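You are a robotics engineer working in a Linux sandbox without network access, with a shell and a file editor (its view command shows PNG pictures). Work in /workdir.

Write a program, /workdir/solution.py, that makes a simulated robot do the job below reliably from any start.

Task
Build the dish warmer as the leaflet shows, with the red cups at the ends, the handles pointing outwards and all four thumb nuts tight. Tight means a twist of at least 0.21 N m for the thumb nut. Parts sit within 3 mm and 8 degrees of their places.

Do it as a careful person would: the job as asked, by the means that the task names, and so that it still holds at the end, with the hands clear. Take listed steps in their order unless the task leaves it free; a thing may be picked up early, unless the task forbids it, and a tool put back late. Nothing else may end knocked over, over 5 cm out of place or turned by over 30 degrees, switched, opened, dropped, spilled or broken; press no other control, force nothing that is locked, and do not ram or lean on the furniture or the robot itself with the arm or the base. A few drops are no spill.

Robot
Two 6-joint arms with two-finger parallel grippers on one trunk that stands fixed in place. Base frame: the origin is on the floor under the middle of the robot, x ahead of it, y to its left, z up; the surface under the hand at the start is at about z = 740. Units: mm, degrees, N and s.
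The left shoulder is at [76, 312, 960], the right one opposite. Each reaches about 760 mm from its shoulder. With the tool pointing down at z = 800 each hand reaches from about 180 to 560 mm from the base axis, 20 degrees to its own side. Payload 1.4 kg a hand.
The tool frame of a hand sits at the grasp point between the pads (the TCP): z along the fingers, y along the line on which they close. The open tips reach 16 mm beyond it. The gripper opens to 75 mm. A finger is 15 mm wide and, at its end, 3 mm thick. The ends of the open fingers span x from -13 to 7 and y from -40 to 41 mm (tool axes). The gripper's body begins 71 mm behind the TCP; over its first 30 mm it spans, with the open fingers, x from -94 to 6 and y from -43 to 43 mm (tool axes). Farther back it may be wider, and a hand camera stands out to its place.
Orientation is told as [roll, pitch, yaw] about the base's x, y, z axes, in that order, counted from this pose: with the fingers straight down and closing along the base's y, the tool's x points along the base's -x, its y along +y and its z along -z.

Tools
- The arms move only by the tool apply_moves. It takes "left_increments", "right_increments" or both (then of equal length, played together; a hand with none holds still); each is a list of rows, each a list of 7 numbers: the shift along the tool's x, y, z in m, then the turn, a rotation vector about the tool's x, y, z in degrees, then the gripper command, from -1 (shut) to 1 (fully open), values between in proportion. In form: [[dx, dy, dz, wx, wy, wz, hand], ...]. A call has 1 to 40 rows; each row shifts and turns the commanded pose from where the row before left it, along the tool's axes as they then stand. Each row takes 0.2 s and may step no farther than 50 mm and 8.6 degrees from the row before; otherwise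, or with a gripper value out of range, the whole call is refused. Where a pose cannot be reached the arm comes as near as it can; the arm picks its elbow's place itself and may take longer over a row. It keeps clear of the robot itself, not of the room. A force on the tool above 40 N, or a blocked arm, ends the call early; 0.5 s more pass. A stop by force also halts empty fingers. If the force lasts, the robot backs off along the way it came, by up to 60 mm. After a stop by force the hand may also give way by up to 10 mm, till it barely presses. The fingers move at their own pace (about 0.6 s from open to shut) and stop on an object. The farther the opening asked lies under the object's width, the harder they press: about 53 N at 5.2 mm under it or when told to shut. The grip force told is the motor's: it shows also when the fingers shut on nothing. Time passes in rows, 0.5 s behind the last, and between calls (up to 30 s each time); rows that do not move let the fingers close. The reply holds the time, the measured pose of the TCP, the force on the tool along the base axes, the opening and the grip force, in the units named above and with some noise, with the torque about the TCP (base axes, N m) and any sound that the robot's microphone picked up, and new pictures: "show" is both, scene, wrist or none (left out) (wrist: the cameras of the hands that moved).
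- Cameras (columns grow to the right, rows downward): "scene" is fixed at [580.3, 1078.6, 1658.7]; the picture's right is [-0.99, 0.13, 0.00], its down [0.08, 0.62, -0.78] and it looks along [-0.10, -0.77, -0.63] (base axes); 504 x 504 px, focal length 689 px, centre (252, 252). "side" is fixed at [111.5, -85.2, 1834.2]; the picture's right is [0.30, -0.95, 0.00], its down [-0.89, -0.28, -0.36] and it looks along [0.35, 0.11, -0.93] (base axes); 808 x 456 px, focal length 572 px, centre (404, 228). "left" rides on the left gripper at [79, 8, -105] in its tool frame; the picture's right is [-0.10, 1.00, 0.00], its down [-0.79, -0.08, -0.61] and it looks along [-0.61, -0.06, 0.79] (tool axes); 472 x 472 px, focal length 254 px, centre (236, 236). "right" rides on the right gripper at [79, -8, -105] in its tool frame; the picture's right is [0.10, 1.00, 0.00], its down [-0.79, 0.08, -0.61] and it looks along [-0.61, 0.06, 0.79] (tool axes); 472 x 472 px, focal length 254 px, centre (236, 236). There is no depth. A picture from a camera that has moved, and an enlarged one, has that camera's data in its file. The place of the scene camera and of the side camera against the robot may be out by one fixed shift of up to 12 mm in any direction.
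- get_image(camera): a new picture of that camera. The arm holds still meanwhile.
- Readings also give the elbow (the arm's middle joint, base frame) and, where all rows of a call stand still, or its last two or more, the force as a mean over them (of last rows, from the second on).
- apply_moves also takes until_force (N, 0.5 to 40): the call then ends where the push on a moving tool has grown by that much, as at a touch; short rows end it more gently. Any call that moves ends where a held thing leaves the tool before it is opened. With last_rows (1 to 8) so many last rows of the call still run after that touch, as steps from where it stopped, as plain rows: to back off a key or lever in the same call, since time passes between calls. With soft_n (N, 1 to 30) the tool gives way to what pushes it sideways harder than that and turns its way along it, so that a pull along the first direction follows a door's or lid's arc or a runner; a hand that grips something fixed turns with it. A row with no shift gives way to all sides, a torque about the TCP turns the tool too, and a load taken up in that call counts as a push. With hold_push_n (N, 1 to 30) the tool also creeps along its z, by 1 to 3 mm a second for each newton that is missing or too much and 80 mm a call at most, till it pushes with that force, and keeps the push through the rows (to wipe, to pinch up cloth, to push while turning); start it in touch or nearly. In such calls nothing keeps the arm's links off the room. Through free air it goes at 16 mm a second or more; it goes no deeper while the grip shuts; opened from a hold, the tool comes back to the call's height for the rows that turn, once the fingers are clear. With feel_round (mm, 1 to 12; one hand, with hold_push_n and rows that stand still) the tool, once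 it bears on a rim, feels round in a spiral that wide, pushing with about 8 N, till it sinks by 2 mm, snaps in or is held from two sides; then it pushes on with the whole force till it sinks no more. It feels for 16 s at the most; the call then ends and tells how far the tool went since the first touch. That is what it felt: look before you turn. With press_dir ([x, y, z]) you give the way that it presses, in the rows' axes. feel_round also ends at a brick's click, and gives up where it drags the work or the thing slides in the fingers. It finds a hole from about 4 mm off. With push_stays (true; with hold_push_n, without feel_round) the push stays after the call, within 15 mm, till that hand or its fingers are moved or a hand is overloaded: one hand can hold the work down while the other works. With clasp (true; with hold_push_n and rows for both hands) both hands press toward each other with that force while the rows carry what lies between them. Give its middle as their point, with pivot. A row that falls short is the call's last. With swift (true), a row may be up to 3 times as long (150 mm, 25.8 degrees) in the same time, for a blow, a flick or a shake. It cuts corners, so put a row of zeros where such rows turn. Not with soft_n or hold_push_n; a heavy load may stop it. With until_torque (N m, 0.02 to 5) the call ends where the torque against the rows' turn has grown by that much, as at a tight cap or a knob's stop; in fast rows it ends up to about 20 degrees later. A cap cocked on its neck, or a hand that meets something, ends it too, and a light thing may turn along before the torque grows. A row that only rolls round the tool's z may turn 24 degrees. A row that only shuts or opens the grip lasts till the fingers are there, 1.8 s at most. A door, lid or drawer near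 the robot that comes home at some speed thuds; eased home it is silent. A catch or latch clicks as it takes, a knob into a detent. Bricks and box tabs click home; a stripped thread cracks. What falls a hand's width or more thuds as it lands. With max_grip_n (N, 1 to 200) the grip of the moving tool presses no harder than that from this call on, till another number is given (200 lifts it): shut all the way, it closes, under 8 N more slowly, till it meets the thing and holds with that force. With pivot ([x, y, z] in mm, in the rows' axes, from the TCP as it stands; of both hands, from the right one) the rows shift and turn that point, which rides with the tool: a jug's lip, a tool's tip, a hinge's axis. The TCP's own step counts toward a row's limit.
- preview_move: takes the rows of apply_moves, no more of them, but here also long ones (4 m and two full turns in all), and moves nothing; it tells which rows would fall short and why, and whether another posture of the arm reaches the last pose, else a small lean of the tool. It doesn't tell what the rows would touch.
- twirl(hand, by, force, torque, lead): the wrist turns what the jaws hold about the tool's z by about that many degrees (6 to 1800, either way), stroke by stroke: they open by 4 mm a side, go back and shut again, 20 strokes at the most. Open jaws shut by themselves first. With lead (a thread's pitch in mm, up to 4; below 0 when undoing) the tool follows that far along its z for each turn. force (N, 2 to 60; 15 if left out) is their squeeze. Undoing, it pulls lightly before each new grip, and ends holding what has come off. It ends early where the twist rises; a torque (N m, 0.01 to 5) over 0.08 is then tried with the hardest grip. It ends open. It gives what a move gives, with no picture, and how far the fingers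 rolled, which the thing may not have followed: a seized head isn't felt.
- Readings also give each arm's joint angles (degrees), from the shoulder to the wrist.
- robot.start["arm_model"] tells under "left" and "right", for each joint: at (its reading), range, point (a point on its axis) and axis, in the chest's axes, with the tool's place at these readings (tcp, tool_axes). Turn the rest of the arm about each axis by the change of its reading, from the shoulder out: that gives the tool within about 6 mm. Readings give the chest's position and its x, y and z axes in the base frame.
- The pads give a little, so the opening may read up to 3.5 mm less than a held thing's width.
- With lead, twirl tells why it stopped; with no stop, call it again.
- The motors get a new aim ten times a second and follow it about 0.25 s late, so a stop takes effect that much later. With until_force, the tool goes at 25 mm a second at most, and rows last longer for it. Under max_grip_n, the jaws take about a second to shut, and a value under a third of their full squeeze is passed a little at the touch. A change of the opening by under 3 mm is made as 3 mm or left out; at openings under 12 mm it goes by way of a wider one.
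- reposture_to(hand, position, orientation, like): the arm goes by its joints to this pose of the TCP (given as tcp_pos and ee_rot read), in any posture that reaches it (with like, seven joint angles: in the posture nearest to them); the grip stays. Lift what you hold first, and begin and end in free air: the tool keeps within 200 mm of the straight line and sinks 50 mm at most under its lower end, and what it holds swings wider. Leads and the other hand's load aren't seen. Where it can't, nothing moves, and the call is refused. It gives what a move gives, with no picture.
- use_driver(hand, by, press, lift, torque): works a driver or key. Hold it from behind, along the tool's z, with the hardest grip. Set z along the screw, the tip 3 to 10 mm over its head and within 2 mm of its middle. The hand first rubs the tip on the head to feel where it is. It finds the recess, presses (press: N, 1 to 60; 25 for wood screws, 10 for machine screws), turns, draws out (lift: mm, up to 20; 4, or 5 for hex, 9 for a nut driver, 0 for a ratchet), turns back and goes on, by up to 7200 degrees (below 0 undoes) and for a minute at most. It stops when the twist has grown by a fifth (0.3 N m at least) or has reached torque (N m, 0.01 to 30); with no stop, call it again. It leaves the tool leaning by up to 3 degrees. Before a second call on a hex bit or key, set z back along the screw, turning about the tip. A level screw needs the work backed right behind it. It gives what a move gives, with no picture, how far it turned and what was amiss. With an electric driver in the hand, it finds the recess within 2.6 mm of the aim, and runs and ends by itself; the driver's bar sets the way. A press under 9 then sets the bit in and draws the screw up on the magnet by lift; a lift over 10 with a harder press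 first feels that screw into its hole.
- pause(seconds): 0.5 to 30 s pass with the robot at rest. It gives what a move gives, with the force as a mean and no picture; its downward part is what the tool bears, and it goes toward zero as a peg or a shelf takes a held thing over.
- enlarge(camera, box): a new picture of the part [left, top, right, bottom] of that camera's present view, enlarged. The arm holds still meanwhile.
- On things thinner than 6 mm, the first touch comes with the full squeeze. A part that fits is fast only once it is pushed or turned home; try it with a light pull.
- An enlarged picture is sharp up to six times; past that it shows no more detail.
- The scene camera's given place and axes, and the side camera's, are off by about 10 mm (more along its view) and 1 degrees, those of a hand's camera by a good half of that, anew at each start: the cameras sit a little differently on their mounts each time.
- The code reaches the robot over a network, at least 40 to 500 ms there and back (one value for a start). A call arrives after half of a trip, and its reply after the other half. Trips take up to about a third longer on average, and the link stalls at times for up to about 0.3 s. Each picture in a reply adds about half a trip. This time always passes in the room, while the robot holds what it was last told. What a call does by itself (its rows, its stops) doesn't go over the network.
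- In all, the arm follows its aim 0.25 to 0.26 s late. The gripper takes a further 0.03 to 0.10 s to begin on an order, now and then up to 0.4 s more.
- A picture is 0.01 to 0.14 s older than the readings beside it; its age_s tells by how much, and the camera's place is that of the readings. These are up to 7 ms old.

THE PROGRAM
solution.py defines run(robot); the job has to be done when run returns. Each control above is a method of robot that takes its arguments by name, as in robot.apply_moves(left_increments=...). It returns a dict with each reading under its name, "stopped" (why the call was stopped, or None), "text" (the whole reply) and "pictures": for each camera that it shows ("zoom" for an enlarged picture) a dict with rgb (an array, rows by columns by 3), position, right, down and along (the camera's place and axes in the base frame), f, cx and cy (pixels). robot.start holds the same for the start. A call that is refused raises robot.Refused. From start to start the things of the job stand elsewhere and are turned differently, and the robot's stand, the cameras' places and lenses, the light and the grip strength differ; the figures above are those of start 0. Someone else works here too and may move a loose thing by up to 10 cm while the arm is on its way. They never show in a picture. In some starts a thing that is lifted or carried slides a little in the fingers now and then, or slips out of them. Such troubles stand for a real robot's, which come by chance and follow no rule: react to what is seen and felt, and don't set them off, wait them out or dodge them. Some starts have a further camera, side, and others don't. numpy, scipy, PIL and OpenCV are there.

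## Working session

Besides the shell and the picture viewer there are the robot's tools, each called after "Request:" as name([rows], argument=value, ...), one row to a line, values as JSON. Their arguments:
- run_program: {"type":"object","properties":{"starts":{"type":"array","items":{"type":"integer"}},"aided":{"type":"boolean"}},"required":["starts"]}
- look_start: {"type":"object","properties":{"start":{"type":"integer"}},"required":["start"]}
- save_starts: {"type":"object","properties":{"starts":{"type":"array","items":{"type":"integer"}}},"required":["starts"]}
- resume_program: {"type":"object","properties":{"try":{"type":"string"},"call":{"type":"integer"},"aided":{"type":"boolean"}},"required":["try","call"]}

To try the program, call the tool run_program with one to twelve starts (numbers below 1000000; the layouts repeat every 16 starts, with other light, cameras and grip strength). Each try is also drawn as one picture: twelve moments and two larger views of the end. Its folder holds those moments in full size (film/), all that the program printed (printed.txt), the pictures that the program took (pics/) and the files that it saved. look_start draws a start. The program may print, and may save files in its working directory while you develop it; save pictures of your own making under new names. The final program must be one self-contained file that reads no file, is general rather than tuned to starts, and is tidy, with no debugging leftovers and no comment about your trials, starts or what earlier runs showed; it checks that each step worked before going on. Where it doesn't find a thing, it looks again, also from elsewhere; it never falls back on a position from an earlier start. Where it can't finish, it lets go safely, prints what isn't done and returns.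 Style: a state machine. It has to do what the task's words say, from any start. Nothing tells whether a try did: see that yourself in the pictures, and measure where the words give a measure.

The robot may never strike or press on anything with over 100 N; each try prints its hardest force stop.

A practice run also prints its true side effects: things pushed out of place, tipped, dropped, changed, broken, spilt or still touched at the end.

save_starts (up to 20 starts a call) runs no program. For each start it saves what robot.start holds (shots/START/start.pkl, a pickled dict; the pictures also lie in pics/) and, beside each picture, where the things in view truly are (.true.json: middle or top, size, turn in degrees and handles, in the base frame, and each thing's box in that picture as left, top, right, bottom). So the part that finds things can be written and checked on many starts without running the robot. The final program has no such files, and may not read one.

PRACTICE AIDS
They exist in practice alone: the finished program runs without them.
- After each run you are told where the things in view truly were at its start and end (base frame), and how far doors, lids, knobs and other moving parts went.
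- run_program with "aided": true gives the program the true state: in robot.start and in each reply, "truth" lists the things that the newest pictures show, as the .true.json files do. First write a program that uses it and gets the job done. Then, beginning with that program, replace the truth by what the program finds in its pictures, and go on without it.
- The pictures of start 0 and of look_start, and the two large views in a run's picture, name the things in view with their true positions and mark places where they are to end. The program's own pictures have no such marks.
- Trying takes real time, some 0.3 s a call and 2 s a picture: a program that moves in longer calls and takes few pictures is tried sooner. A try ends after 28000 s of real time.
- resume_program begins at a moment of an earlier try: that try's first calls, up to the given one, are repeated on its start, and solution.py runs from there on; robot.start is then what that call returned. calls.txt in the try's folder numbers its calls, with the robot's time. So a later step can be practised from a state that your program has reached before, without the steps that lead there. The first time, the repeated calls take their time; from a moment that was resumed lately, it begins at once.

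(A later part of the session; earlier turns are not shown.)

```bash
cd /workdir; cat dev/src/70_job.py
```

```text
# ---------------------------------------------------------------- the job

class State(Enum):
    CALIBRATE = auto()
    SURVEY = auto()
    SEARCH = auto()
    CHOOSE = auto()
    SHIFT = auto()
    PICK = auto()
    LIFT_GRID = auto()
    SET_DOWN = auto()
    FIT = auto()
    TIGHTEN = auto()
    CHECK = auto()
    RECOVER = auto()
    GIVE_UP = auto()
    DONE = auto()


# Poses of the left hand as x, y, height, yaw and forward tilt; the right hand mirrors them.
PARK = (260, 430, 250, 10, 0)
LOOKOUTS = [(340, 170, 290, -40, 12), (300, 120, 280, -75, 0), (380, 280, 280, 0, 15)]
SURVEYS = [(400, 240, 270, 8, 24), (390, 440, 250, -12, 16), (300, 330, 270, 0, -3),
           (440, 150, 230, 35, 20), (440, 500, 220, -40, 20), (290, 130, 260, -25, 0),
           (270, 450, 250, 15, -10), (480, 330, 200, 0, 20)]
TILES = ((0, 0, 256, 256), (216, 0, 472, 256))

LEVELS = (0.0, PLATE, 35.0, 80.0)    # heights at which a thing may have come to rest
PATIENCE = 8                         # setbacks that are borne for one part
ELBOW_ROOM = 20.0                    # what the base wants round it where it is worked on
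SURE = 0.63                          # the merit from which a find is believed

PECKS = [(9, 0), (12, 2.5), (14, 3), (16, 3.5), (12, 4.5), (18, 3), (20, 4), (14, 5), (20, 4)]

STROKES = 16     # more than a nut needs
TIGHT = 0.48     # N m as the wrist reads it, with its own friction

ROUGH = spread(5, 3, 3, 3)         # between what was seen from afar and what is seen close by
MOVED = spread(25, 5, 8, 25)
NUDGED = spread(3, 0.5, 0.2, 1.5)
PUSHED = spread(14, 1, 0.3, 5)
CREEP = spread(0.4, 0.4, 0.15, 0.15)
SLIP = spread(0.15, 0.15, 0.5, 0.5)
SLID = spread(4, 4, 8, 8)


def over(arm, x, y, height, yaw, tilt):
    return pose([x, y * arm.side, TABLE + height], rot(yaw * arm.side * Z) @ rot(-tilt * Y) @ DOWN)


def levelled(thing):
    """The pose of a thing with a slight lean, which only the errors of sight give it, taken out."""
    axis = thing.frame[:3, 2]
    for wanted in (Z, -Z, unit(axis * [1, 1, 0])):
        if angle(axis, wanted) < (6 if thing.kind.round else 2.5):
            return pose(thing.frame[:3, 3], rot(swing(axis, wanted)) @ thing.frame[:3, :3])
    return thing.frame


class Job:
    def __init__(self, robot):
        self.rig = Rig(robot)
        self.arms = list(self.rig.arms.values())
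        self.base, self.loose = None, []
        self.todo, self.filled = seats(), []
        self.bases = {}    # the base as each hand's camera sees it from where it is
        self.plan = None
        self.fitter = None  # the arm that has let go of the last part
        self.lost = None   # a thing that has to be looked for, where it was last known to be
        self.origin = None  # where the thing in both hands was taken from
        self.setbacks = self.relays = 0    # how often the next part has failed, and been set down
        self.onward = State.CALIBRATE      # where to go on after a setback
        self.troubles = Setback, robot.Refused, ArithmeticError, ValueError, cv2.error

    # ---- what stands where

    def seated(self, base=None):
        return [Thing(seat.kind, (base or self.base).frame @ seat.frame) for seat in self.filled]

    def solids(self, without=None):
        things = [thing for thing in [self.base, *self.loose] if thing and thing is not without]
        riders = self.seated() if without is not self.base else []
        return np.concatenate([solids_of(things + riders), WALLS])

    def screens(self, without=None):
        return solids_of(thing for thing in [self.base, *self.seated(), *self.loose]
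                         if thing is not without and thing.kind not in BOARDS)

    def over_base(self, thing, margin=15):
        return (abs(place(inv(self.base.frame), thing.frame[:3, 3])[:2]) - (165, 65) < margin).all()

    def settle(self, thing):
        """Sets a thing that was seen a little over or under its support down on it."""
        thing.frame = levelled(thing)
        boards = solids_of(other for other in self.loose if other.kind in BOARDS and other is not thing)
        flat = min(angle(thing.frame[:3, 2], Z) % 90, -angle(thing.frame[:3, 2], Z) % 90) < 0.1
        middle = np.r_[thing.skin.mean(0)[:2], TABLE + 4][None]
        floor = TABLE + (8 if flat and clearance(middle, 0, boards, 1, -np.inf)[0] < 0 else 0)
        height = thing.skin[:, 2].min() - floor
        if abs(height) < 5:
            thing.frame = shifted(thing.frame, -height * Z)

    # ---- going places

    def go(self, arm, joints):
        self.rig.follow({arm: free_path(arm, joints, self.solids())})

    def park(self, arm):
        joints = arm.joints_for(over(arm, *PARK))
        if abs(joints - arm.joints).max() > 8:
            self.go(arm, joints)

    def travel(self, arm, tool):
        for other in self.arms:
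            if other is not arm:
                self.park(other)
        self.go(arm, arm.joints_for(tool))

    # ---- calibration

    def calibrate(self):
        calibration = Calibration(self.arms)
        for arm in self.arms:
            self.rig.anchor(arm)
            self.go(arm, arm.joints_for(over(arm, *PARK)))
            for opening in (49, 30):
                self.rig.jaws({arm: opening})
                view = self.rig.look(arm, box=(116, 170, 356, 410))
                view.camera, view.screens = arm.given_mount, NOTHING
                fitted = best_fit(view, finger_outline(arm.opening), np.eye(4), spread(7, 7, 0.6, 0.6), searches=4)
                log('fingers', fitted.support, fitted.frame[:3, 3])  #dev
                if fitted.support > 0.6:
                    calibration.add_fingers(arm, fitted)
            arm.jaws = 0
        calibration.solve()
        for arm in self.arms:
            self.find_base(arm, calibration)
            postures = viewpoints(arm, self.base.frame[:3, 3], (260, 400), (45, 85), 170)
            for joints in varied(postures, 7, [arm.joints]):
                self.go(arm, joints)
                self.sight_base(arm, self.rig.look(arm, self.base.skin, 10), calibration)
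            if len(calibration.sightings[arm]) < 5:
                raise Setback("the base could not be made out")
        log('base', self.base.frame[:3, 3], heading(self.base.frame), 'rms', float(np.sqrt(np.mean(calibration.residuals(np.concatenate([arm.errors for arm in self.arms] + calibration.places)) ** 2))), *[arm.errors for arm in self.arms])  #dev
        self.onward = State.SURVEY
        return State.SURVEY

    def find_base(self, arm, calibration):
        for lookout in LOOKOUTS:
            self.travel(arm, over(arm, *lookout))
            view = self.rig.look(arm)
            guesses = scan(view, BASE)[:4]
            guesses += [guess @ pose((0, 24, 0)) @ spin(180) for guess in guesses[:2]]
            fits = [best_fit(view, BASE.shape, guess, spread(10, 12, 3, 3)) for guess in guesses]
            fitted = max(fits, key=lambda fitted: fitted.merit, default=None)
            log('find base', [(round(f.support, 2), round(f.seen, 2)) for f in fits], fitted and shot(view, BASE, fitted.frame))  #dev
            if fitted and fitted.support > 0.6 and fitted.seen > 0.5:
                if not calibration.places:
                    calibration.add_place(fitted.frame)
                calibration.add_sighting(arm, view, fitted)
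                self.base = Thing(BASE, calibration.solve(), SLACK)
                return
        raise Setback("the base was not found")

    def sight_base(self, arm, view, calibration):
        for size in (1, 2, 3):
            doubt = about(view.eye, self.base.frame, spread(5, 5, 1.2, 1.2) * size ** 2)
            fitted = best_fit(view, BASE.shape, self.base.frame, doubt, searches=3)
            log('  sight', size, 'sup %.2f seen %.2f' % (fitted.support, fitted.seen), gap(self.base.frame, fitted.frame))  #dev
            if fitted.support > 0.62:
                calibration.add_sighting(arm, view, fitted)
                self.base.frame = calibration.solve()
                return

    # ---- finding the parts

    def missing(self, kind):
        """How many things of a kind are neither seated nor surely known to lie somewhere."""
        return kind.count - sum(seat.kind is kind for seat in self.filled) - sum(
            thing.kind is kind and thing.merit > SURE for thing in self.loose)

    def survey(self):
        views = []
        for round_, lookouts in enumerate((SURVEYS[:3], SURVEYS[3:6], SURVEYS[6:])):
            for arm in self.arms[::1 if round_ % 2 else -1]:
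                arm.jaws = 0
                for lookout in lookouts:
                    self.travel(arm, over(arm, *lookout))
                    views += [self.rig.look(arm, box=box) for box in TILES]
                    shot(views[-2], tag='survey'); shot(views[-1], tag='survey')  #dev
            kinds = [kind for kind in PARTS + BOARDS if self.missing(kind)]
            self.loose = [thing for thing in self.loose if thing.kind not in kinds or thing.merit > SURE]
            found = identify(views, kinds, [self.base, *self.seated(), *self.loose])
            self.loose += found
            for thing in sorted(found, key=lambda thing: thing.kind not in BOARDS):
                self.settle(thing)
                log('  found', thing.kind.name, thing.merit, thing.frame[:3, 3].round(), 'tilt %.0f head %.0f' % (angle(thing.frame[:3, 2], Z), heading(thing.frame)))  #dev
            if not any(self.missing(kind) for kind in PARTS):
                break
        self.onward = State.CHOOSE
        return State.CHOOSE

    def search(self):
        """Looks for a lost thing round the place where it was last known to be."""
        lost = self.lost
        self.lose(lost)
        self.lost = None
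        spot, views = np.r_[lost.frame[:2, 3], TABLE + 15], []
        arm = self.arms[0 if spot[1] > 0 else 1]
        arm.jaws = 0
        kind, size = lost.kind, np.ptp(lost.kind.shape.skin) / 2
        levels = LEVELS if lost is not self.base and self.over_base(lost, 100) else LEVELS[:1]
        if lost is self.base:
            kind = replace(BASE, shape=BASE.shape.carrying(self.seated(Thing(BASE, np.eye(4)))))
        postures = viewpoints(arm, spot, (240 + size / 2, 400), (42, 85), 150)
        for joints in varied(postures, 4, [arm.joints]):
            self.travel(arm, arm.tool_at(joints))
            views.append(self.rig.look(arm, spot[None], 120 + size))
            shot(views[-1], tag='search')  #dev
            known = self.loose if lost is self.base else [self.base, *self.seated(), *self.loose]
            found = self.in_seat(views, kind) or identify(views, [kind], known, levels)
            log('  searched', lost.kind.name, [(round(t.merit, 2), t.frame[:3, 3].round(), round(angle(t.frame[:3, 2], Z))) for t in found])  #dev
            if len(views) > 1 and found and found[0].merit > SURE:
                self.settle(found[0])
                if lost is self.base:
                    self.base = replace(found[0], kind=BASE)
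                else:
                    self.loose.append(found[0])
                return State.CHOOSE
        return State.SURVEY

    def in_seat(self, views, kind):
        """The part for the next seat, as a list of one, if the views show it to be there after all."""
        seat = self.todo[0]
        if kind is not seat.kind:
            return []
        part = Thing(kind, shifted(self.base.frame @ seat.frame, seat.thread * Z), spread(2, 3, 3, 1))
        part.weigh(views, self.screens())
        log('  in seat', part.merit, seat.holds(part, self.base), gap(kind.nearest(self.base.frame @ seat.frame, part.frame), part.frame))  #dev
        return [part] if part.merit > SURE and seat.holds(part, self.base) else []

    # ---- what to do next

    def choose(self):
        if not self.todo:
            for arm in self.arms:
                self.park(arm)
            return State.DONE
        if len(self.filled) >= DEV.get('stop', 99): return State.DONE  #dev
        if self.lost:
            return State.SEARCH
        for arm in self.holders():
            self.plan = plan_down(arm, self.solids())
            return State.SET_DOWN
        x, y = self.base.frame[:2, 3]
        if not (310 < x < 390 and abs(y) < 60 and abs(abs(heading(self.base.frame)) - 90) < 15):
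            return State.SHIFT
        seat = self.todo[0]
        things = [thing for thing in self.loose if thing.kind is seat.kind]
        if not things:
            self.lost = Thing(seat.kind, self.base.frame @ seat.frame)
            raise Setback(f"no {seat.kind.name} is in sight")
        for thing in things:
            if seat.holds(thing, self.base):
                return State.TIGHTEN if seat.thread else self.next_seat(thing)
        if seat.kind is GRID:
            return State.LIFT_GRID
        things = [thing for thing in things if self.over_base(thing)] or things
        detour = 0.15 * (1 + self.relays)
        return self.start(plan_part(self.arms, things, seat, self.base, self.solids, detour))

    def start(self, plan):
        log('  plan', plan.thing.kind.name, plan.arm.hand, plan.risk, 'direct' if plan.rest is None else 'relay', plan.thing.frame[:3, 3].round(), 'lean %.0f/%.0f' % (angle(plan.pick[:3, 2], -Z), angle(plan.put[:3, 2], -Z)), 'put', plan.put[:3, 3].round())  #dev
        if not np.isfinite(plan.risk):
            self.lose(plan.thing)
            raise Setback(f"the {plan.thing.kind.name} cannot be reached")
        self.plan = plan
        return State.PICK

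    def next_seat(self, part):
        self.loose.remove(part)
        self.filled.append(self.todo.pop(0))
        self.setbacks = self.relays = 0
        for arm in self.arms:
            arm.mishaps = []
        return State.CHOOSE

    def lose(self, thing):
        self.lost = thing
        if thing in self.loose:
            self.loose.remove(thing)

    # ---- taking things

    def inspect(self, arm, thing, tool):
        """The thing as the hand's camera sees it, from where it waits to go down to the tool pose."""
        seen = replace(thing, doubt=ROUGH * (0.3 if thing.kind.weight else 1))
        view = self.rig.look(arm, thing.skin if thing.kind.round else tool[None, :3, 3],
                             30 if thing.kind.round else 130)
        found = seen.track(view, self.screens(thing), CREEP, MOVED, least=0.6)
        seen.frame = levelled(seen)
        if not (found and close(tool, seen.frame @ inv(thing.frame) @ tool, 14, 12)):
            self.lose(thing)
            raise Setback(f"the {thing.kind.name} is not where it was")
        return seen

    def take(self, thing, tools, width):
        """Brings the open hands down round a thing and shuts them on it."""
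        grasps = {arm: inv(thing.frame) @ tool for arm, tool in tools.items()}
        for second, (arm, tool) in enumerate(tools.items()):
            arm.jaws = min(width + SPARE, 75)
            if second:
                self.go(arm, arm.joints_for(backed_off(tool)))
            else:
                self.travel(arm, backed_off(tool))
< truncated lines 318-420 >
...00 + abs(y) / 300)
                 for turn in (-90, 90) for x in range(330, 371, 10) for y in range(-40, 41, 10)]
        parts = [thing for thing in self.loose if thing.kind in PARTS and not thing.kind.weight]
        rooms = np.array([[clearance(part.skin, 0, BASE.shape.solids_at(frame), 30, -np.inf).min()
                           for part in parts] for frame, _ in goals])
        best = (np.maximum(ELBOW_ROOM - rooms, 0).sum(1) / 20 + [cost for _, cost in goals]).argmin()
        if rooms[best].min(initial=np.inf) < ELBOW_ROOM - 5:
            part = parts[rooms[best].argmin()]
            taken = hull(corners((260, -210, TABLE), (430, 210, TABLE + PLATE)))
            return self.start(plan_aside(self.arms, part, self.solids(part), taken[None]))
        self.haul(self.base, goals)
        return State.CHOOSE

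    def lift_grid(self):
        seat, grid = self.todo[0], next(thing for thing in self.loose if thing.kind is GRID)
        goal = GRID.nearest(self.base.frame @ seat.frame, grid.frame)
        hover = shifted(goal, (seat.entry + 25) * Z)
        route = between(shifted(grid.frame, 30 * Z), hover, 6)
        route[1:, 2, 3] = np.minimum(route[0, 2, 3] + 45 * np.arange(1, 6), hover[2, 3])
        risk, grasps = plan_hold(self.arms, grid, np.concatenate([route, goal[None]]), self.solids(grid))
        log('  grid risk', risk)  #dev
        if risk > 2 * TOO_RISKY:
            self.haul(grid, [(shifted(spin(90), [x, y, TABLE + 6]), abs(x - 520) / 400 + abs(y) / 300)
                             for x in range(470, 581, 10) for y in range(-60, 61, 10)])
            return State.CHOOSE
        self.take(grid, {arm: grid.frame @ grasp for arm, grasp in grasps.items()}, GRID.sites[0].width)
        motions = route @ inv(grid.frame)
        self.rig.glide({arm: motions @ arm.tool for arm in self.arms}, 20, free=False)
        return State.FIT

    # ---- fitting a part into its seat

    def see_base(self, arm, view, drift=CREEP):
        base = self.bases[arm]
        others = [thing for thing in self.loose if thing.kind not in BOARDS]
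        screens = solids_of(self.seated(base) + others + ([arm.load] if arm.load else []))
        if not (base.track(view, screens, drift, NUDGED, least=0.55)
                or base.track(self.rig.look(arm), screens, drift, PUSHED)):
            self.lost = self.base
            raise Setback("the base is not where it was")

    def aim(self, arm, spot=ORIGIN):
        """The tool's pose that holds the part this far from its seat, in the base's axes."""
        seat = self.todo[0]
        goal = self.bases[arm].frame @ shifted(seat.frame, spot)
        return seat.kind.nearest(goal, arm.load.frame) @ inv(arm.load.frame) @ arm.tool

    def offset(self, arm):
        """From its seat to the underside of the part where the hand holds it, in the base's axes."""
        middle = arm.tool if arm.load.kind is GRID else arm.load.frame
        point = np.r_[middle[:2, 3], arm.load.skin[:, 2].min()]
        return (point - place(self.aim(arm) @ inv(arm.tool), point)) @ self.bases[arm].frame[:3, :3]

    def lowest(self, arm):
        """How close over its seat the hand can take the part without touching anything itself."""
        base, heights = self.bases[arm], np.arange(self.todo[0].entry + 4, -1, -1)
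        room = hand_clearance(shifted(self.aim(arm), np.outer(heights, Z)), arm.opening,
                              solids_of([base] + self.seated(base)), 1)
        return heights[np.minimum.accumulate(room) > -0.5].min(initial=heights[0] + 1)

    def measure(self, arm, margin=None):
        """Finds both the held part and the base in one picture."""
        spots = np.array([arm.tool[:3, 3], np.r_[arm.tool[:2, 3], TABLE]])
        view = self.rig.look(arm, spots, margin or (38 if arm.load.kind.round else 75))
        self.see_load(arm, view)
        self.see_base(arm, view)
        log('    offset', self.offset(arm), 'tilt', float(angle(arm.load.frame[:3, 2], self.bases[arm].frame[:3, 2])))  #dev

    def lower(self, spots, trims, pace, free=False):
        """Takes the part through these places, which are given from its seat."""
        self.rig.glide({arm: [self.aim(arm, spot + trim) for spot in spots]
                        for arm, trim in trims.items()}, pace, free)

    def peck(self, trims, depth, stir):
        """Sets the part onto what takes it, presses on, and stirs it round by so many mm."""
        entry = self.todo[0].entry
        circles = list(np.tile(disc(stir, entry - depth, 8), (2, 1))) if stir else []
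        self.lower([(entry + 4) * Z, (entry + 1) * Z, (entry - depth) * Z, *circles, (entry - depth) * Z], trims, 3)
        for arm in trims:
            self.measure(arm)

    def trim(self, arm, trim):
        """A better trim for a part that is stuck: the touch tells its true height, and so its distance."""
        offset = self.offset(arm)
        sight = unit(arm.tool[:3, :3] @ (12 * Z - arm.mount[:3, 3])) @ self.bases[arm].frame[:3, :3]
        error = np.clip(offset[2], self.todo[0].entry - 2, self.todo[0].entry) - offset[2]
        offset += 0.7 * sight * np.clip(error / min(sight[2], -0.4), -6, 6)
        log('    stuck', offset, 'trim', trim)  #dev
        return np.clip(trim - 0.7 * offset * [1, 1, 0], -5, 5)

    def enter(self, trims, lowest):
        """Pecks again and again, ever more firmly, till the part is in."""
        seat = self.todo[0]
        inside = max(seat.entry - 4, (seat.entry + lowest) / 2)
        for depth, stir in PECKS:
            self.peck(trims, depth, stir)
            stuck = [arm for arm in trims if self.offset(arm)[2] > inside]
            if not stuck:
                return
            trims.update({arm: self.trim(arm, trims[arm]) for arm in stuck})
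        raise Setback(f"the {seat.kind.name} does not go into its seat")

    def fit_part(self):
        seat, arms = self.todo[0], self.holders()
        if len(arms) == 1:
            self.travel(arms[0], shifted(self.plan.put, (seat.entry - seat.drop + 25) * Z))
        for arm in arms:
            self.bases[arm] = replace(self.base, doubt=spread(3, 2, 0.6, 0.8))
            self.measure(arm, 200)
        lowest = max(seat.drop, *(self.lowest(arm) for arm in arms))
        log('    lowest', lowest)  #dev
        if lowest > max(seat.entry / 2, min(seat.entry + 2, 10), seat.drop):
            raise Setback(f"the {seat.kind.name} lies badly in the hand")
        trims = dict.fromkeys(arms, ORIGIN)
        for height in (7, 5, 5):
            self.lower([(seat.entry + height) * Z], trims, 8, free=True)
            for arm in arms:
                self.measure(arm)
            if max(np.linalg.norm(self.offset(arm)[:2]) for arm in arms) < 2.5:
                break
        self.enter(trims, lowest)
        if seat.entry - 9 > lowest:
            self.lower([lowest * Z], trims, 9)
            log('    down', *[self.offset(arm) for arm in arms])  #dev
        self.fitter = arms[0]
        self.let_go(max(seat.entry, 20) + 20)
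        return State.CHECK

    def check(self):
        seat, arm = self.todo[0], self.fitter
        base = self.bases[arm]
        part = Thing(seat.kind, shifted(base.frame @ seat.frame, seat.thread * Z), spread(2, 3, 4, 1))
        view = self.rig.look(arm, part.skin, 35)
        self.loose.append(part)
        self.see_base(arm, view, CREEP * 4)
        self.base.frame = levelled(base)
        self.settle(self.base)
        part.frame = shifted(base.frame @ seat.frame, seat.thread * Z)
        found = part.track(view, solids_of([base] + self.seated(base)), CREEP, SLID)
        part.move(self.base.frame @ inv(base.frame))
        log('  checked', seat.kind.name, found, gap(seat.kind.nearest(self.base.frame @ seat.frame, part.frame), part.frame))  #dev
        if not (found and seat.holds(part, self.base)):
            self.lose(part)
            raise Setback(f"the {seat.kind.name} does not sit right")
        return State.CHOOSE

    # ---- tightening a nut

    def stroke(self, arm, nut, most, pace, **options):
        """Turns the hand on about a nut, pressing lightly."""
        arc = arc_over(arm, nut, press=3)
        arc = arc[arc[:, 5] > arm.joints[5] + 1][:most]
        if len(arc):
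            self.rig.follow({arm: arc[::-pace][::-1]}, free=False, swift=pace > 7, **options)

    def wind_back(self, arm, nut):
        """Brings the open fingers round the nut, with the wrist wound back."""
        arc = arc_over(arm, nut.frame[:3, 3])
        self.rig.jaws({arm: 46}, relax=True)
        self.rig.follow({arm: arc[:np.searchsorted(arc[:, 5], arm.joints[5]) + 1:20][::-1]}, swift=True)
        self.see_nut(arm, nut)
        tool = arm.tool_at(arc_over(arm, nut.frame[:3, 3])[0])
        if not (close(arm.tool, tool, 3, 5) or self.rig.home_in({arm: tool})):
            raise Setback("the fingers do not get round the thumb nut")

    def see_nut(self, arm, nut):
        view = self.rig.look(arm, nut.skin, 25)
        if not nut.track(view, NOTHING, spread(0.7, 1.5, 0.5, 0.1), spread(4, 3, 2, 0.1)):
            self.lose(nut)
            raise Setback("the thumb nut is not on its rod")

    def grip_nut(self, arm, squeeze):
        self.rig.jaws({arm: 0}, squeeze=squeeze)
        if abs(arm.opening - NUT.sites[0].width) > 3.5:
            raise Setback("the fingers have missed the thumb nut")

    def spin_on(self, arm, nut):
        """One quick stroke, with a grip that slips before it strains anything; says if the nut resists."""
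        self.grip_nut(arm, 40)
        try:
            self.stroke(arm, nut.frame[:3, 3], 360, 12, until_torque=0.2)
        except Stopped:
            self.rig.jaws({arm: 46}, relax=True)
            self.rig.anchor(arm)
            return True
        return arm.twist > TIGHT / 2

    def wrench(self, arm, nut):
        """Twists a nut by steps too short to overstrain it; says whether it has got tight."""
        self.grip_nut(arm, 200)
        for step in [3] * 5 + [4] * 6:
            before = arm.joints[5]  #dev
            self.stroke(arm, nut.frame[:3, 3], step, step)
            log('    wrench moved %.1f' % (arm.joints[5] - before), 'twist', arm.twist, 'w', arm.opening, self.rig.last[arm.hand + '_grip_force'])  #dev
            if arm.twist > TIGHT:
                return True
        return False

    def tighten(self):
        seat = self.todo[0]
        nut = next(thing for thing in self.loose if thing.kind is NUT and seat.holds(thing, self.base))
        arm, level = self.arms[0 if nut.frame[1, 3] > 0 else 1], place(self.base.frame, seat.frame[:3, 3])[2]
        arm.jaws = 46
        self.travel(arm, shifted(arm.tool_at(arc_over(arm, nut.frame[:3, 3])[0]), 30 * Z))
        nut.doubt = ROUGH
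        self.see_nut(arm, nut)
        self.rig.glide({arm: [arm.tool_at(arc_over(arm, nut.frame[:3, 3])[0])]}, 8)
        resists, heights = False, [np.inf] * 2
        for _ in range(STROKES):
            self.wind_back(arm, nut)
            heights.append(nut.frame[2, 3] - level)
            log('    nut height', heights[-1], 'in tool', place(inv(arm.tool), nut.frame[:3, 3]))  #dev
            down = heights[-1] < 2.5 and (resists or heights[-3] - heights[-1] < 0.5)
            if down and self.wrench(arm, nut):
                self.rig.jaws({arm: 46}, relax=True)
                self.rig.glide({arm: [shifted(arm.tool, 40 * Z)]})
                return self.next_seat(nut)
            resists = self.spin_on(arm, nut)
            log('    stroked', arm.joints[5], arm.twist, arm.opening, resists)  #dev
        raise Setback("the thumb nut does not get tight")

    # ---- when something goes wrong

    def put_back(self):
        """Puts the grid down where it came from, or the base where it is."""
        thing = self.holders()[0].load
        goal = self.origin
        if thing.kind is BASE:
            goal = shifted(spin(heading(thing.frame)), np.r_[thing.frame[:2, 3], TABLE])
        route = between(thing.frame, goal, 6)
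        route[:, 2, 3] = TABLE + ROD_TOP + 25 if self.over_base(thing) else thing.frame[2, 3]
        route[-1, 2, 3] = min(route[-1, 2, 3], TABLE + 60)
        self.carry(np.concatenate([route if thing.kind is GRID else route[:0], shifted(goal[None], -3 * Z)]))
        self.let_go(60)
        self.lost = self.base if thing.kind is BASE else Thing(GRID, goal)

    def free(self, arm):
        """Takes a hand up and away from whatever it touches."""
        if arm.load:
            self.lift(arm, free=False)
        elif arm.tool[2, 3] < TABLE + 150:
            self.rig.jaws({arm: max(arm.jaws, min(arm.opening + LOOSE, 75))}, relax=True)
            self.rig.glide({arm: [shifted(arm.tool, 25 * Z), shifted(backed_off(arm.tool), 15 * Z)]}, free=False)
        self.rig.anchor(arm)

    def recover(self):
        for arm in self.arms:
            if self.plan and self.plan.arm is arm:
                arm.mishaps += [self.plan.pick, self.plan.put]
            if arm.load and arm.opening < 4:
                self.lost = self.base if arm.load.kind is BASE else arm.load
                arm.load, arm.burden = None, 0.0
        self.plan = None
        if any(arm.load.kind.weight for arm in self.holders()):
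            self.put_back()
        for arm in self.arms:
            self.free(arm)
        return self.onward

    def give_up(self):
        """Sets down what the hands hold and takes them out of the way, as far as that works."""
        with suppress(*self.troubles):
            self.recover()
        for arm in self.arms:
            with suppress(*self.troubles):
                if arm.load:
                    self.plan = plan_down(arm, self.solids())
                    self.set_down()
            with suppress(*self.troubles):
                if arm.load:
                    self.let_go(45)
                self.park(arm)
        return State.DONE


def run(robot):
    job, state = Job(robot), State.CALIBRATE  #final
    job, state = resumed(robot)  #dev
    steps = {
        State.CALIBRATE: job.calibrate, State.SURVEY: job.survey, State.SEARCH: job.search,
        State.CHOOSE: job.choose,
        State.SHIFT: job.shift, State.PICK: job.pick, State.LIFT_GRID: job.lift_grid,
        State.SET_DOWN: job.set_down, State.FIT: job.fit_part, State.TIGHTEN: job.tighten,
        State.CHECK: job.check, State.RECOVER: job.recover, State.GIVE_UP: job.give_up,
    }
    while state is not State.DONE:
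        checkpoint(job, state)  #dev
        try:
            state = steps[state]()
        except job.troubles as setback:
            log('SETBACK', setback)  #dev
            job.setbacks += 1
            state = State.RECOVER if job.setbacks <= PATIENCE else State.GIVE_UP
        except Exception:  #dev
            import traceback; log('CRASH', traceback.format_exc()); return  #dev
    if job.todo:
        print("Not done:", ", ".join(seat.kind.name for seat in job.todo))
    else:
        print("The dish warmer is built, and its four nuts are tight.")
```

```bash
cd /workdir; sed -n 312,424p dev/src/70_job.py
```

```text
        for second, (arm, tool) in enumerate(tools.items()):
            arm.jaws = min(width + SPARE, 75)
            if second:
                self.go(arm, arm.joints_for(backed_off(tool)))
            else:
                self.travel(arm, backed_off(tool))
        seen = {arm: self.inspect(arm, thing, tool) for arm, tool in tools.items()}
        tools = {arm: seen[arm].frame @ grasps[arm] for arm in tools}
        self.rig.glide({arm: shifted(tool, np.outer([22, 10], Z)) for arm, tool in tools.items()})
        self.lost = thing
        if not self.rig.home_in(tools):
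            raise Setback(f"the fingers do not get down round the {thing.kind.name}")
        self.rig.jaws(dict.fromkeys(tools, 0))
        log('    gripped', [arm.opening for arm in tools], width)  #dev
        if any(not -5 < arm.opening - width < 3 for arm in tools):
            raise Setback(f"the fingers have missed the {thing.kind.name}")
        for arm in tools:
            arm.load = replace(seen[arm], doubt=spread(2, 1.5, *[3 if len(tools) == 1 else 1] * 2))
            arm.burden = thing.kind.weight / len(tools)
        self.lost, self.origin = None, thing.frame
        if thing in self.loose:
            self.loose.remove(thing)

    def holders(self):
        return [arm for arm in self.arms if arm.load]

    def carry(self, route, pace=14.0, free=False):
        """Takes the held thing through these poses."""
        self.rig.glide({arm: route @ inv(arm.load.frame) @ arm.tool for arm in self.holders()}, pace, free)

    def let_go(self, rise):
        """Opens the hands that hold something and takes them up and away."""
        arms = self.holders()
        for arm in arms:
            arm.load, arm.burden = None, 0.0
        self.rig.jaws({arm: min(arm.opening + LOOSE + 2, 75) for arm in arms}, relax=True)
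        self.rig.glide({arm: [shifted(arm.tool, 10 * Z), shifted(arm.tool, rise * Z)] for arm in arms})

    def lift(self, arm, free=True):
        """Draws what the hand holds straight up, off any peg or rod that it may be on."""
        rise = 22.0
        rods = place(self.base.frame, RODS + np.clip(arm.load.frame[2, 3] - TABLE, 0, ROD_TOP) * Z)
        if clearance(rods, 0, arm.load.solids, 1, -np.inf).min() < 0:
            rise = max(rise, TABLE + ROD_TOP + 10 - arm.load.skin[:, 2].min())
        way = [shifted(arm.tool, rise * Z), shifted(backed_off(arm.tool), (rise - 22) * Z)]
        self.rig.glide({arm: way}, free=free)

    def see_load(self, arm, view=None):
        view = view or self.rig.look(arm, arm.load.skin, 12)
        if not arm.load.track(view, self.screens(), SLIP, SLID):
            raise Setback(f"the {arm.load.kind.name} cannot be made out in the hand")
        log('    in hand', *(lambda g: (g[:3, 3], g[:3, 2]))(inv(arm.tool) @ arm.load.frame))  #dev

    def pick(self):
        plan = self.plan
        self.take(plan.thing, {plan.arm: plan.pick}, plan.width)
        self.lift(plan.arm)
        self.see_load(plan.arm)
        return State.FIT if plan.rest is None else State.SET_DOWN

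    def set_down(self):
        arm, thing = self.plan.arm, self.plan.arm.load
        self.travel(arm, shifted(self.plan.put, 25 * Z))
        seen = thing.track(self.rig.look(arm, thing.skin, 15), self.screens(), SLIP, SLID)
        self.carry(shifted(thing.kind.nearest(self.plan.rest, thing.frame), np.outer([8, -3], Z)), 5)
        self.let_go(45)
        thing.frame = thing.kind.righted(thing.frame)
        self.settle(thing)
        self.loose.append(thing)
        self.relays += 1
        if not seen:
            self.lose(thing)
        if self.relays > PATIENCE:
            raise Setback(f"the {thing.kind.name} gets no nearer to its seat")
        return State.CHOOSE

    # ---- moving the base and the grid with both hands

    def haul(self, thing, goals):
        plans = [plan_shift(self.arms, thing, goals, self.solids(thing))]
        if thing.kind is GRID and plans[0][0] > TOO_RISKY:
            plans += [plan_shift([arm], thing, goals, self.solids(thing)) for arm in self.arms]
        risk, grasps, route = min(plans, key=lambda plan: plan[0] + TOO_RISKY * (plan is not plans[0]))
        if not np.isfinite(risk):
            self.lose(thing)
            raise Setback(f"the {thing.kind.name} cannot be moved")
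        log('  haul', thing.kind.name, len(grasps), risk, route[-1][:3, 3], heading(route[-1]), 'height', route[0][2, 3] - thing.frame[2, 3])  #dev
        if DEV.get('dry'): thing.frame = route[-1]; return  #dev
        self.take(thing, {arm: thing.frame @ grasp for arm, grasp in grasps.items()}, thing.kind.sites[0].width)
        motions = route @ inv(thing.frame)
        starts = {arm: arm.tool for arm in grasps}
        for part in (motions[:1], motions[:1], motions[1:-1], shifted(motions[-1:], -3 * Z)):
            self.rig.glide({arm: part @ start for arm, start in starts.items()}, 8, free=False)
        thing.frame = route[-1]
        if thing is not self.base:
            self.loose.append(thing)
        self.let_go(60)
        for arm in grasps:
            self.rig.anchor(arm)
        seen = replace(thing, doubt=ROUGH)
        if seen.track(self.rig.look(next(iter(grasps))), self.screens(thing), CREEP, MOVED):
            thing.frame = seen.frame
            self.settle(thing)
        else:
            self.lose(thing)

    def shift(self):
        """Brings the base to where both hands can work on it, once that place is clear."""
        goals = [(shifted(spin(turn), [x, y, TABLE]), abs(x - 350) / 400 + abs(y) / 300)
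                 for turn in (-90, 90) for x in range(330, 371, 10) for y in range(-40, 41, 10)]
        parts = [thing for thing in self.loose if thing.kind in PARTS and not thing.kind.weight]
        rooms = np.array([[clearance(part.skin, 0, BASE.shape.solids_at(frame), 30, -np.inf).min()
                           for part in parts] for frame, _ in goals])
```

```bash
cd /workdir; cat dev/src/40_arm.py dev/src/50_move.py
```

```text
# ---------------------------------------------------------------- the arms

STIFFNESS = np.array([1.4, 1.4, 1.4, 0.7, 0.2, 0.2])    # of the joints, in N m a degree


class Setback(Exception):
    """A step has not gone as it was meant to."""


class Stopped(Setback):
    """The robot has ended a move early."""


class Chain:
    """An arm's kinematics as its motors read them: yaw, three pitches, wrist yaw and roll."""

    def __init__(self, model, chest):
        real = [0, 1, 3, 4, 5, 6]
        self.zero, self.limits = np.array(model["at"])[real], np.array(model["range"])[real]
        self.axes = unit(np.array(model["axis"])[real])
        self.points = np.array(model["point"])[real] + chest
        axes = Rotation.from_matrix(np.array(model["tool_axes"]).T).as_matrix()
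        self.tool = pose(np.add(model["tcp"], chest), axes)
        if self.axes[5] @ axes[:, 2] < 0:    # in both arms, the roll counts the way that a nut tightens
            self.axes[5], self.zero[5], self.limits[5] = -self.axes[5], -self.zero[5], -self.limits[5, ::-1]
        self.wrist = self.points[4] + self.axes[4] * (self.axes[4] @ (self.points[5] - self.points[4]))
        self.stretched = self.inverse(shifted(self.tool, 2000 * X))[2]

    def forward(self, joints):
        out = np.eye(4)
        for k, (axis, point) in enumerate(zip(self.axes, self.points)):
            turn = rot(np.multiply.outer(joints[..., k] - self.zero[k], axis))
            out = out @ pose(point - turn @ point, turn)
        return out @ self.tool

    def inverse(self, tool):
        """Joint angles with the elbow up; it stays a little bent where the pose is out of reach."""
        def about(axis, a, b):
            flat = np.sum(a * b, -1) - np.sum(a * axis, -1) * np.sum(b * axis, -1)
            return np.degrees(np.arctan2(np.sum(np.cross(a, b) * axis, -1), flat))

        def turned(axis, degrees):
            return rot(np.multiply.outer(degrees, axis))

        def flat(v):
            return v - np.multiply.outer(v @ pitch, pitch)

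        yaw, pitch, _, _, swivel, roll = self.axes
        foot, shoulder, elbow, cuff = self.points[:4]
        moved = tool @ inv(self.tool)
        wrist = place(moved, self.wrist) - foot
        q1 = about(yaw, self.wrist - foot, wrist)
        back = turned(yaw, -q1)
        rotation, wrist = back @ moved[..., :3, :3], (back @ wrist[..., None])[..., 0] + foot
        side = np.cross(swivel, roll) @ pitch
        q5 = np.degrees(np.arcsin(np.clip(rotation @ roll @ pitch, -1, 1))
                        - np.arcsin(roll @ pitch)) * np.sign(side)
        total = about(pitch, turned(swivel, q5) @ roll, rotation @ roll)
        rest = turned(swivel, -q5) @ turned(pitch, -total) @ rotation
        q6 = about(roll, swivel, rest @ swivel)
        reach = flat(wrist - turned(pitch, total) @ (self.wrist - cuff) - shoulder)
        upper, lower = flat(elbow - shoulder), flat(cuff - elbow)
        cosine = (np.sum(reach ** 2, -1) - upper @ upper - lower @ lower) / (
            2 * np.linalg.norm(upper) * np.linalg.norm(lower))
        bend = about(pitch, upper, lower)
        q3 = np.sign(bend) * np.degrees(np.arccos(np.clip(cosine, -1, 0.994))) - bend
        q2 = about(pitch, upper + turned(pitch, q3) @ lower, reach)
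        return wrap(np.stack([q1, q2, q3, total - q2 - q3, q5, q6], -1) + self.zero)


def read_pose(reply, hand):
    turn = Rotation.from_euler("xyz", reply[hand + "_ee_rot"], degrees=True).as_matrix()
    return pose(reply[hand + "_tcp_pos"], turn @ DOWN)


def read_camera(picture):
    axes = np.array([picture[name] for name in ("right", "down", "along")]).T
    return pose(picture["position"], Rotation.from_matrix(axes).as_matrix())


def lead(joints, way):
    """How far the command has to lead each joint before it follows this way against its friction."""
    stretch = np.sin(joints[..., 1:2] * RAD) * np.eye(6)[1]
    return ([0, -0.05, -0.2, -0.03, 0, 0] - 0.4 * stretch
            + way * ([0.24, 0.88, 0.9, 0.74, 0.87, 0.8] + 0.92 * stretch))


class Arm:
    """One arm: where it is read to be, where it is told to be, and where it truly is."""

    def __init__(self, hand, start):
        self.hand, self.side = hand, 1 if hand == "left" else -1
        self.chain = Chain(start["arm_model"][hand], np.array(start["chest position"]))
        self.picture = start["pictures"][hand]
        self.given_mount = inv(read_pose(start, hand)) @ read_camera(self.picture)
        self.errors = np.zeros(18)    # joint offsets, then steps of the arm's stand and camera
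        self.load, self.burden = None, 0.0    # the thing in the hand, and the weight borne
        self.mishaps = []                     # poses of the tool at which something has failed
        self.read(start)
        self.command, self.jaws = self.joints, self.opening

    def read(self, reply):
        joints = self.chain.inverse(read_pose(reply, self.hand))
        if self.load:
            self.load.move(self.tool_at(joints) @ inv(self.tool))
        self.joints = joints
        self.posture = list(reply[self.hand + "_joint angles"])
        self.opening = reply[self.hand + "_grip_width"]
        self.twist = reply[self.hand + "_wrist_torque"][2]

    def stand(self, errors):
        foot = pose(self.chain.points[0])
        return nudged(foot, errors[6:12]) @ inv(foot)

    def tool_at(self, joints, errors=None):
        errors = self.errors if errors is None else errors
        return self.stand(errors) @ self.chain.forward(joints + errors[:6])

    def camera_at(self, joints, errors):
        return self.tool_at(joints, errors) @ nudged(self.given_mount, errors[12:])

    @property
    def tool(self):
        return self.tool_at(self.joints)

    @property
    def mount(self):
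        return nudged(self.given_mount, self.errors[12:])

    def joints_for(self, tool):
        return self.chain.inverse(inv(self.stand(self.errors)) @ tool) - self.errors[:6]

    def room(self, joints):
        """Degrees left to a joint's limit, or to a stretched or folded elbow; negative if none."""
        low, high = self.chain.limits.T + [[3, 3, 0, 3, 12, 3], [-3, -3, -36, -3, -12, -3]]
        low[2] = self.chain.stretched + 6 - min(self.errors[2], 0)
        return np.minimum((joints - low) / [1, 1, 3, 1, 1, 1], high - joints).min(-1)

    def sag(self, joints):
        """How far the burden bends the joints at each of these postures."""
        rise = self.chain.forward(joints[..., None, :] + 0.01 * np.eye(6))[..., 2, 3]
        lever = (rise - self.chain.forward(joints)[..., None, 2, 3]) / (0.01 * RAD) / 1000
        return self.burden * lever / STIFFNESS

    def paced(self, path):
        """Postures along a finely given path, as far apart as one row may take them."""
        tools = self.chain.forward(path)
        steps = gap(tools[:-1], tools[1:])
        rows = np.maximum(np.linalg.norm(steps[:, :3], axis=1) / (28 if self.load else 42),
                          np.linalg.norm(steps[:, 3:], axis=1) / 7.5)
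        reached = np.r_[0, rows.cumsum()]
        share = np.linspace(0, reached[-1], int(reached[-1]) + 2)[1:]
        return np.column_stack([np.interp(share, reached, joint) for joint in path.T])

    def commands(self, path):
        """The joint commands that take the arm along a path in spite of its friction."""
        path = np.vstack([self.joints, path])
        steps = np.diff(path, axis=0)
        ways = np.sign(steps) * (abs(steps) > 0.02) * (np.ptp(path, axis=0) > 0.08)
        for k in range(1, len(ways)):
            ways[k] = np.where(ways[k] == 0, ways[k - 1], ways[k])
        self.way = ways[-1]  #dev
        return path + self.sag(path) + lead(path, np.vstack([ways[0], ways]))

    def rows(self, track):
        """Joint commands as the rows of a move."""
        tools = self.chain.forward(track)
        steps = inv(tools[:-1]) @ tools[1:]
        grip = np.full(len(steps), np.clip(self.jaws / 37.5 - 1, -1, 1))
        return np.c_[steps[:, :3, 3] / 1000, rotvec(steps[:, :3, :3]), grip]


class Rig:
    """Sends the arms' moves to the robot and takes the pictures of the hand cameras."""

    def __init__(self, robot):
        self.robot = robot
        self.arms = {hand: Arm(hand, robot.start) for hand in HANDS}

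    def call(self, name, **arguments):
        reply = getattr(self.robot, name)(**arguments)
        called(self, name, arguments, reply)  #dev
        for arm in self.arms.values():
            if arm.hand + "_tcp_pos" in reply:
                arm.read(reply)
            if reply["stopped"] and arm.hand + "_increments" in arguments:
                arm.command = arm.joints
        for arm in self.arms.values():
            if arm.load and arm.opening < 4:
                raise Setback(f"the {arm.load.kind.name} has slipped out of the hand")
        return reply

    def anchor(self, arm):
        """Makes the robot's own command known again; the hand has to be in free air."""
        tool = arm.chain.forward(arm.joints)
        turn = Rotation.from_matrix(tool[:3, :3] @ DOWN).as_euler("xyz", degrees=True)
        arm.command = arm.joints
        self.call("reposture_to", hand=arm.hand, position=tool[:3, 3].tolist(),
                  orientation=turn.tolist(), like=arm.posture)

    def play(self, commands, rest=0, **options):
        """Runs the arms' joint commands together."""
        length = max(len(c) for c in commands.values())
        tracks = {arm: np.vstack([arm.command, c, np.tile(c[-1], (length - len(c) + rest, 1))])
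                  for arm, c in commands.items()}
        turn = 25.5 if options.get("swift") else 8.5
        while True:
            rows = {arm: arm.rows(track) for arm, track in tracks.items()}
            long = np.flatnonzero(np.any([
                (np.linalg.norm(r[:, :3], axis=1) > 0.049) | (np.linalg.norm(r[:, 3:6], axis=1) > turn)
                for r in rows.values()], 0))
            if not len(long):
                break
            tracks = {arm: np.insert(t, long + 1, (t[long] + t[long + 1]) / 2, 0)
                      for arm, t in tracks.items()}
        for first in range(0, len(next(iter(rows.values()))), 40):
            reply = self.call("apply_moves", **options, **{
                arm.hand + "_increments": r[first:first + 40].tolist() for arm, r in rows.items()})
            if reply["stopped"] or "out of reach" in reply["text"]:
                for arm in tracks:
                    arm.command = arm.joints
                raise Stopped(reply["stopped"] or "an arm has fallen short of its way")
        for arm, track in tracks.items():
            arm.command = track[-1]

    def follow(self, paths, free=True, **options):
        """Takes the arms along paths of joint angles; free says that they touch nothing."""
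        before = {arm: arm.joints for arm in paths}  #dev
        paths = {arm: path.clip(*(arm.chain.limits + [2, -2]).T) for arm, path in paths.items()}
        self.play({arm: arm.commands(path) for arm, path in paths.items()}, 2, **options)
        for arm in paths:
            log('   ', arm.hand, len(paths[arm]), 'free' if free else 'touch', 'miss', gap(arm.tool_at(paths[arm][-1]), arm.tool), 'lead', arm.command - arm.joints, 'F', self.last[arm.hand + '_contact_force'], 'w', arm.opening)  #dev
            record(arm, before[arm], paths[arm], free)  #dev
            if free and not close(arm.tool, arm.tool_at(paths[arm][-1]), 18, 4):
                raise Setback("an arm has not got where it was sent")

    def glide(self, goals, pace=14.0, free=True):
        """Takes the tools in step along straight lines, each through its list of poses."""
        paths, tools = {arm: [] for arm in goals}, {arm: arm.tool for arm in goals}
        for stage in zip(*goals.values()):
            steps = np.array([gap(tools[arm], goal) for arm, goal in zip(goals, stage)])
            count = int(max(np.linalg.norm(steps[:, :3], axis=1).max() / pace,
                            np.linalg.norm(steps[:, 3:], axis=1).max() / 5)) + 1
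            for arm, step, goal in zip(goals, steps, stage):
                line = nudged(tools[arm], np.outer(np.arange(1, count + 1) / count, step))
                paths[arm] += list(arm.joints_for(line))
                tools[arm] = goal
        self.follow({arm: np.array(path) for arm, path in paths.items()}, free)

    def home_in(self, goals):
        """Takes the tools to poses close by, making up for what they fall short; says if they got there."""
        more = dict.fromkeys(goals, ORIGIN)
        for allowed in (2.2, 2.7, 3.5, 5):
            self.glide({arm: [shifted(goal, more[arm])] for arm, goal in goals.items()}, 6, free=False)
            misses = {arm: gap(arm.tool, goal)[:3] for arm, goal in goals.items()}
            if all(np.linalg.norm(miss @ arm.tool[:3, :3] * [1, 0.6, 1]) < allowed
                   for arm, miss in misses.items()):
                return True
            more = {arm: np.clip(more[arm] + 0.4 * misses[arm], -6, 6) for arm in goals}
        return False

    def jaws(self, openings, relax=False, squeeze=200):
        """Opens or shuts the hands; relax takes off whatever the arms press with."""
        if relax:
            self.play({arm: arm.joints[None] + lead(arm.joints, 0) for arm in openings})
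        for arm, opening in openings.items():
            arm.jaws = opening
        self.play({arm: arm.command[None] for arm in openings}, 1, max_grip_n=squeeze)

    def look(self, arm, points=None, margin=0.0, box=None):
        """A view of the hand's camera, enlarged round the points or to a box if given."""
        camera = arm.tool @ arm.mount
        if points is not None:
            view = View(arm.picture, camera)
            pixels = view.project(points)
            depth = np.linalg.norm(points - view.eye, axis=1).min()
            half = np.clip(np.ptp(pixels, axis=0).max() / 2 + margin * view.f / depth, 75, 236)
            middle = np.clip((pixels.min(0) + pixels.max(0)) / 2, half, view.size - half)
            box = np.r_[middle - half, middle + half]
        if box is None:
            picture = self.call("get_image", camera=arm.hand)["pictures"][arm.hand]
        else:
            box = [int(round(edge)) for edge in box]
            picture = self.call("enlarge", camera=arm.hand, box=box)["pictures"]["zoom"]
        return View(picture, camera, hand_screens(arm.opening) @ inv(arm.tool))


# ---------------------------------------------------------------- free paths and viewpoints

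SKY = 75.0    # no loose part stands higher than this over the table

# What the arms keep clear of: the robot's own stand and shoulders, and the leaflet.
WALLS = np.array([hull(corners((-200, -440, 0), (180, 440, 860))),
                  hull(corners((-200, -400, 0), (125, 400, 1400))),
                  hull(corners((750, -330, 0), (900, 330, 1000)))])


def free_path(arm, goal, solids):
    """Postures from here to the goal, raised in the middle as far as it takes."""
    share = np.linspace(0, 1, 31)
    floor = hull(corners((-500, -1000, 0), (1200, 1000, TABLE + SKY - 25)))
    solids = np.concatenate([solids, floor[None]])
    best = None
    for lift in (0, 4, 9, 15, 22, 30, 40):
        bump = lift * np.sin(np.pi * share) ** 0.6
        path = arm.joints + np.outer(share, goal - arm.joints) + np.outer(bump, [0, -1, 0.4, 0, 0, 0])
        tools = arm.tool_at(path)
        room = hand_clearance(tools, max(arm.opening, arm.jaws), solids, 30)
        if arm.load:
            skin = place(tools @ inv(arm.tool), arm.load.skin)
            room = np.minimum(room, clearance(skin, 0, solids, 30).min(-1))
        wanted = np.minimum(30, np.minimum(room[0] + 150 * share, room[-1] + 150 * (1 - share)))
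        spare = (room - wanted).min()
        if best is None or spare > best[0]:
            best = spare, path
        if spare > -2:
            break
    return arm.paced(best[1])


def viewpoints(arm, target, distances, elevations, lowest):
    """Many postures from which the hand's camera has the target in the free part of its view."""
    count = 6000
    azimuth, rise = RANDOM.uniform(0, 360, count), RANDOM.uniform(*elevations, count)
    camera = spin(azimuth) @ spin(-90 - rise, X) @ spin(RANDOM.uniform(-180, 180, count))
    camera = shifted(camera, target)
    camera = camera @ pose(np.outer(-RANDOM.uniform(*distances, count), Z)) @ spin(-22, X)
    tools = camera @ inv(arm.mount)
    joints = arm.joints_for(tools)
    tcp = tools[:, :3, 3]
    good = (arm.room(joints) > 5) & (tools[:, 2, 2] < -0.6) & (tcp[:, 2] > TABLE + lowest)
    good &= tcp[:, 1] * arm.side > -120
    return joints[good][hand_clearance(tools[good], 0, WALLS, 20) > 15]


def varied(postures, count, known):
    """Some of the postures that differ most from one another and from the known ones."""
    chosen = list(known)
    for _ in range(min(count, len(postures))):
        apart = np.linalg.norm((postures[:, None] - chosen) * [1, 1, 1, 1, 1, 0.5], axis=2).min(1)
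        chosen.append(postures[apart.argmax()])
    return sorted(chosen[len(known):], key=lambda joints: joints[5])
```

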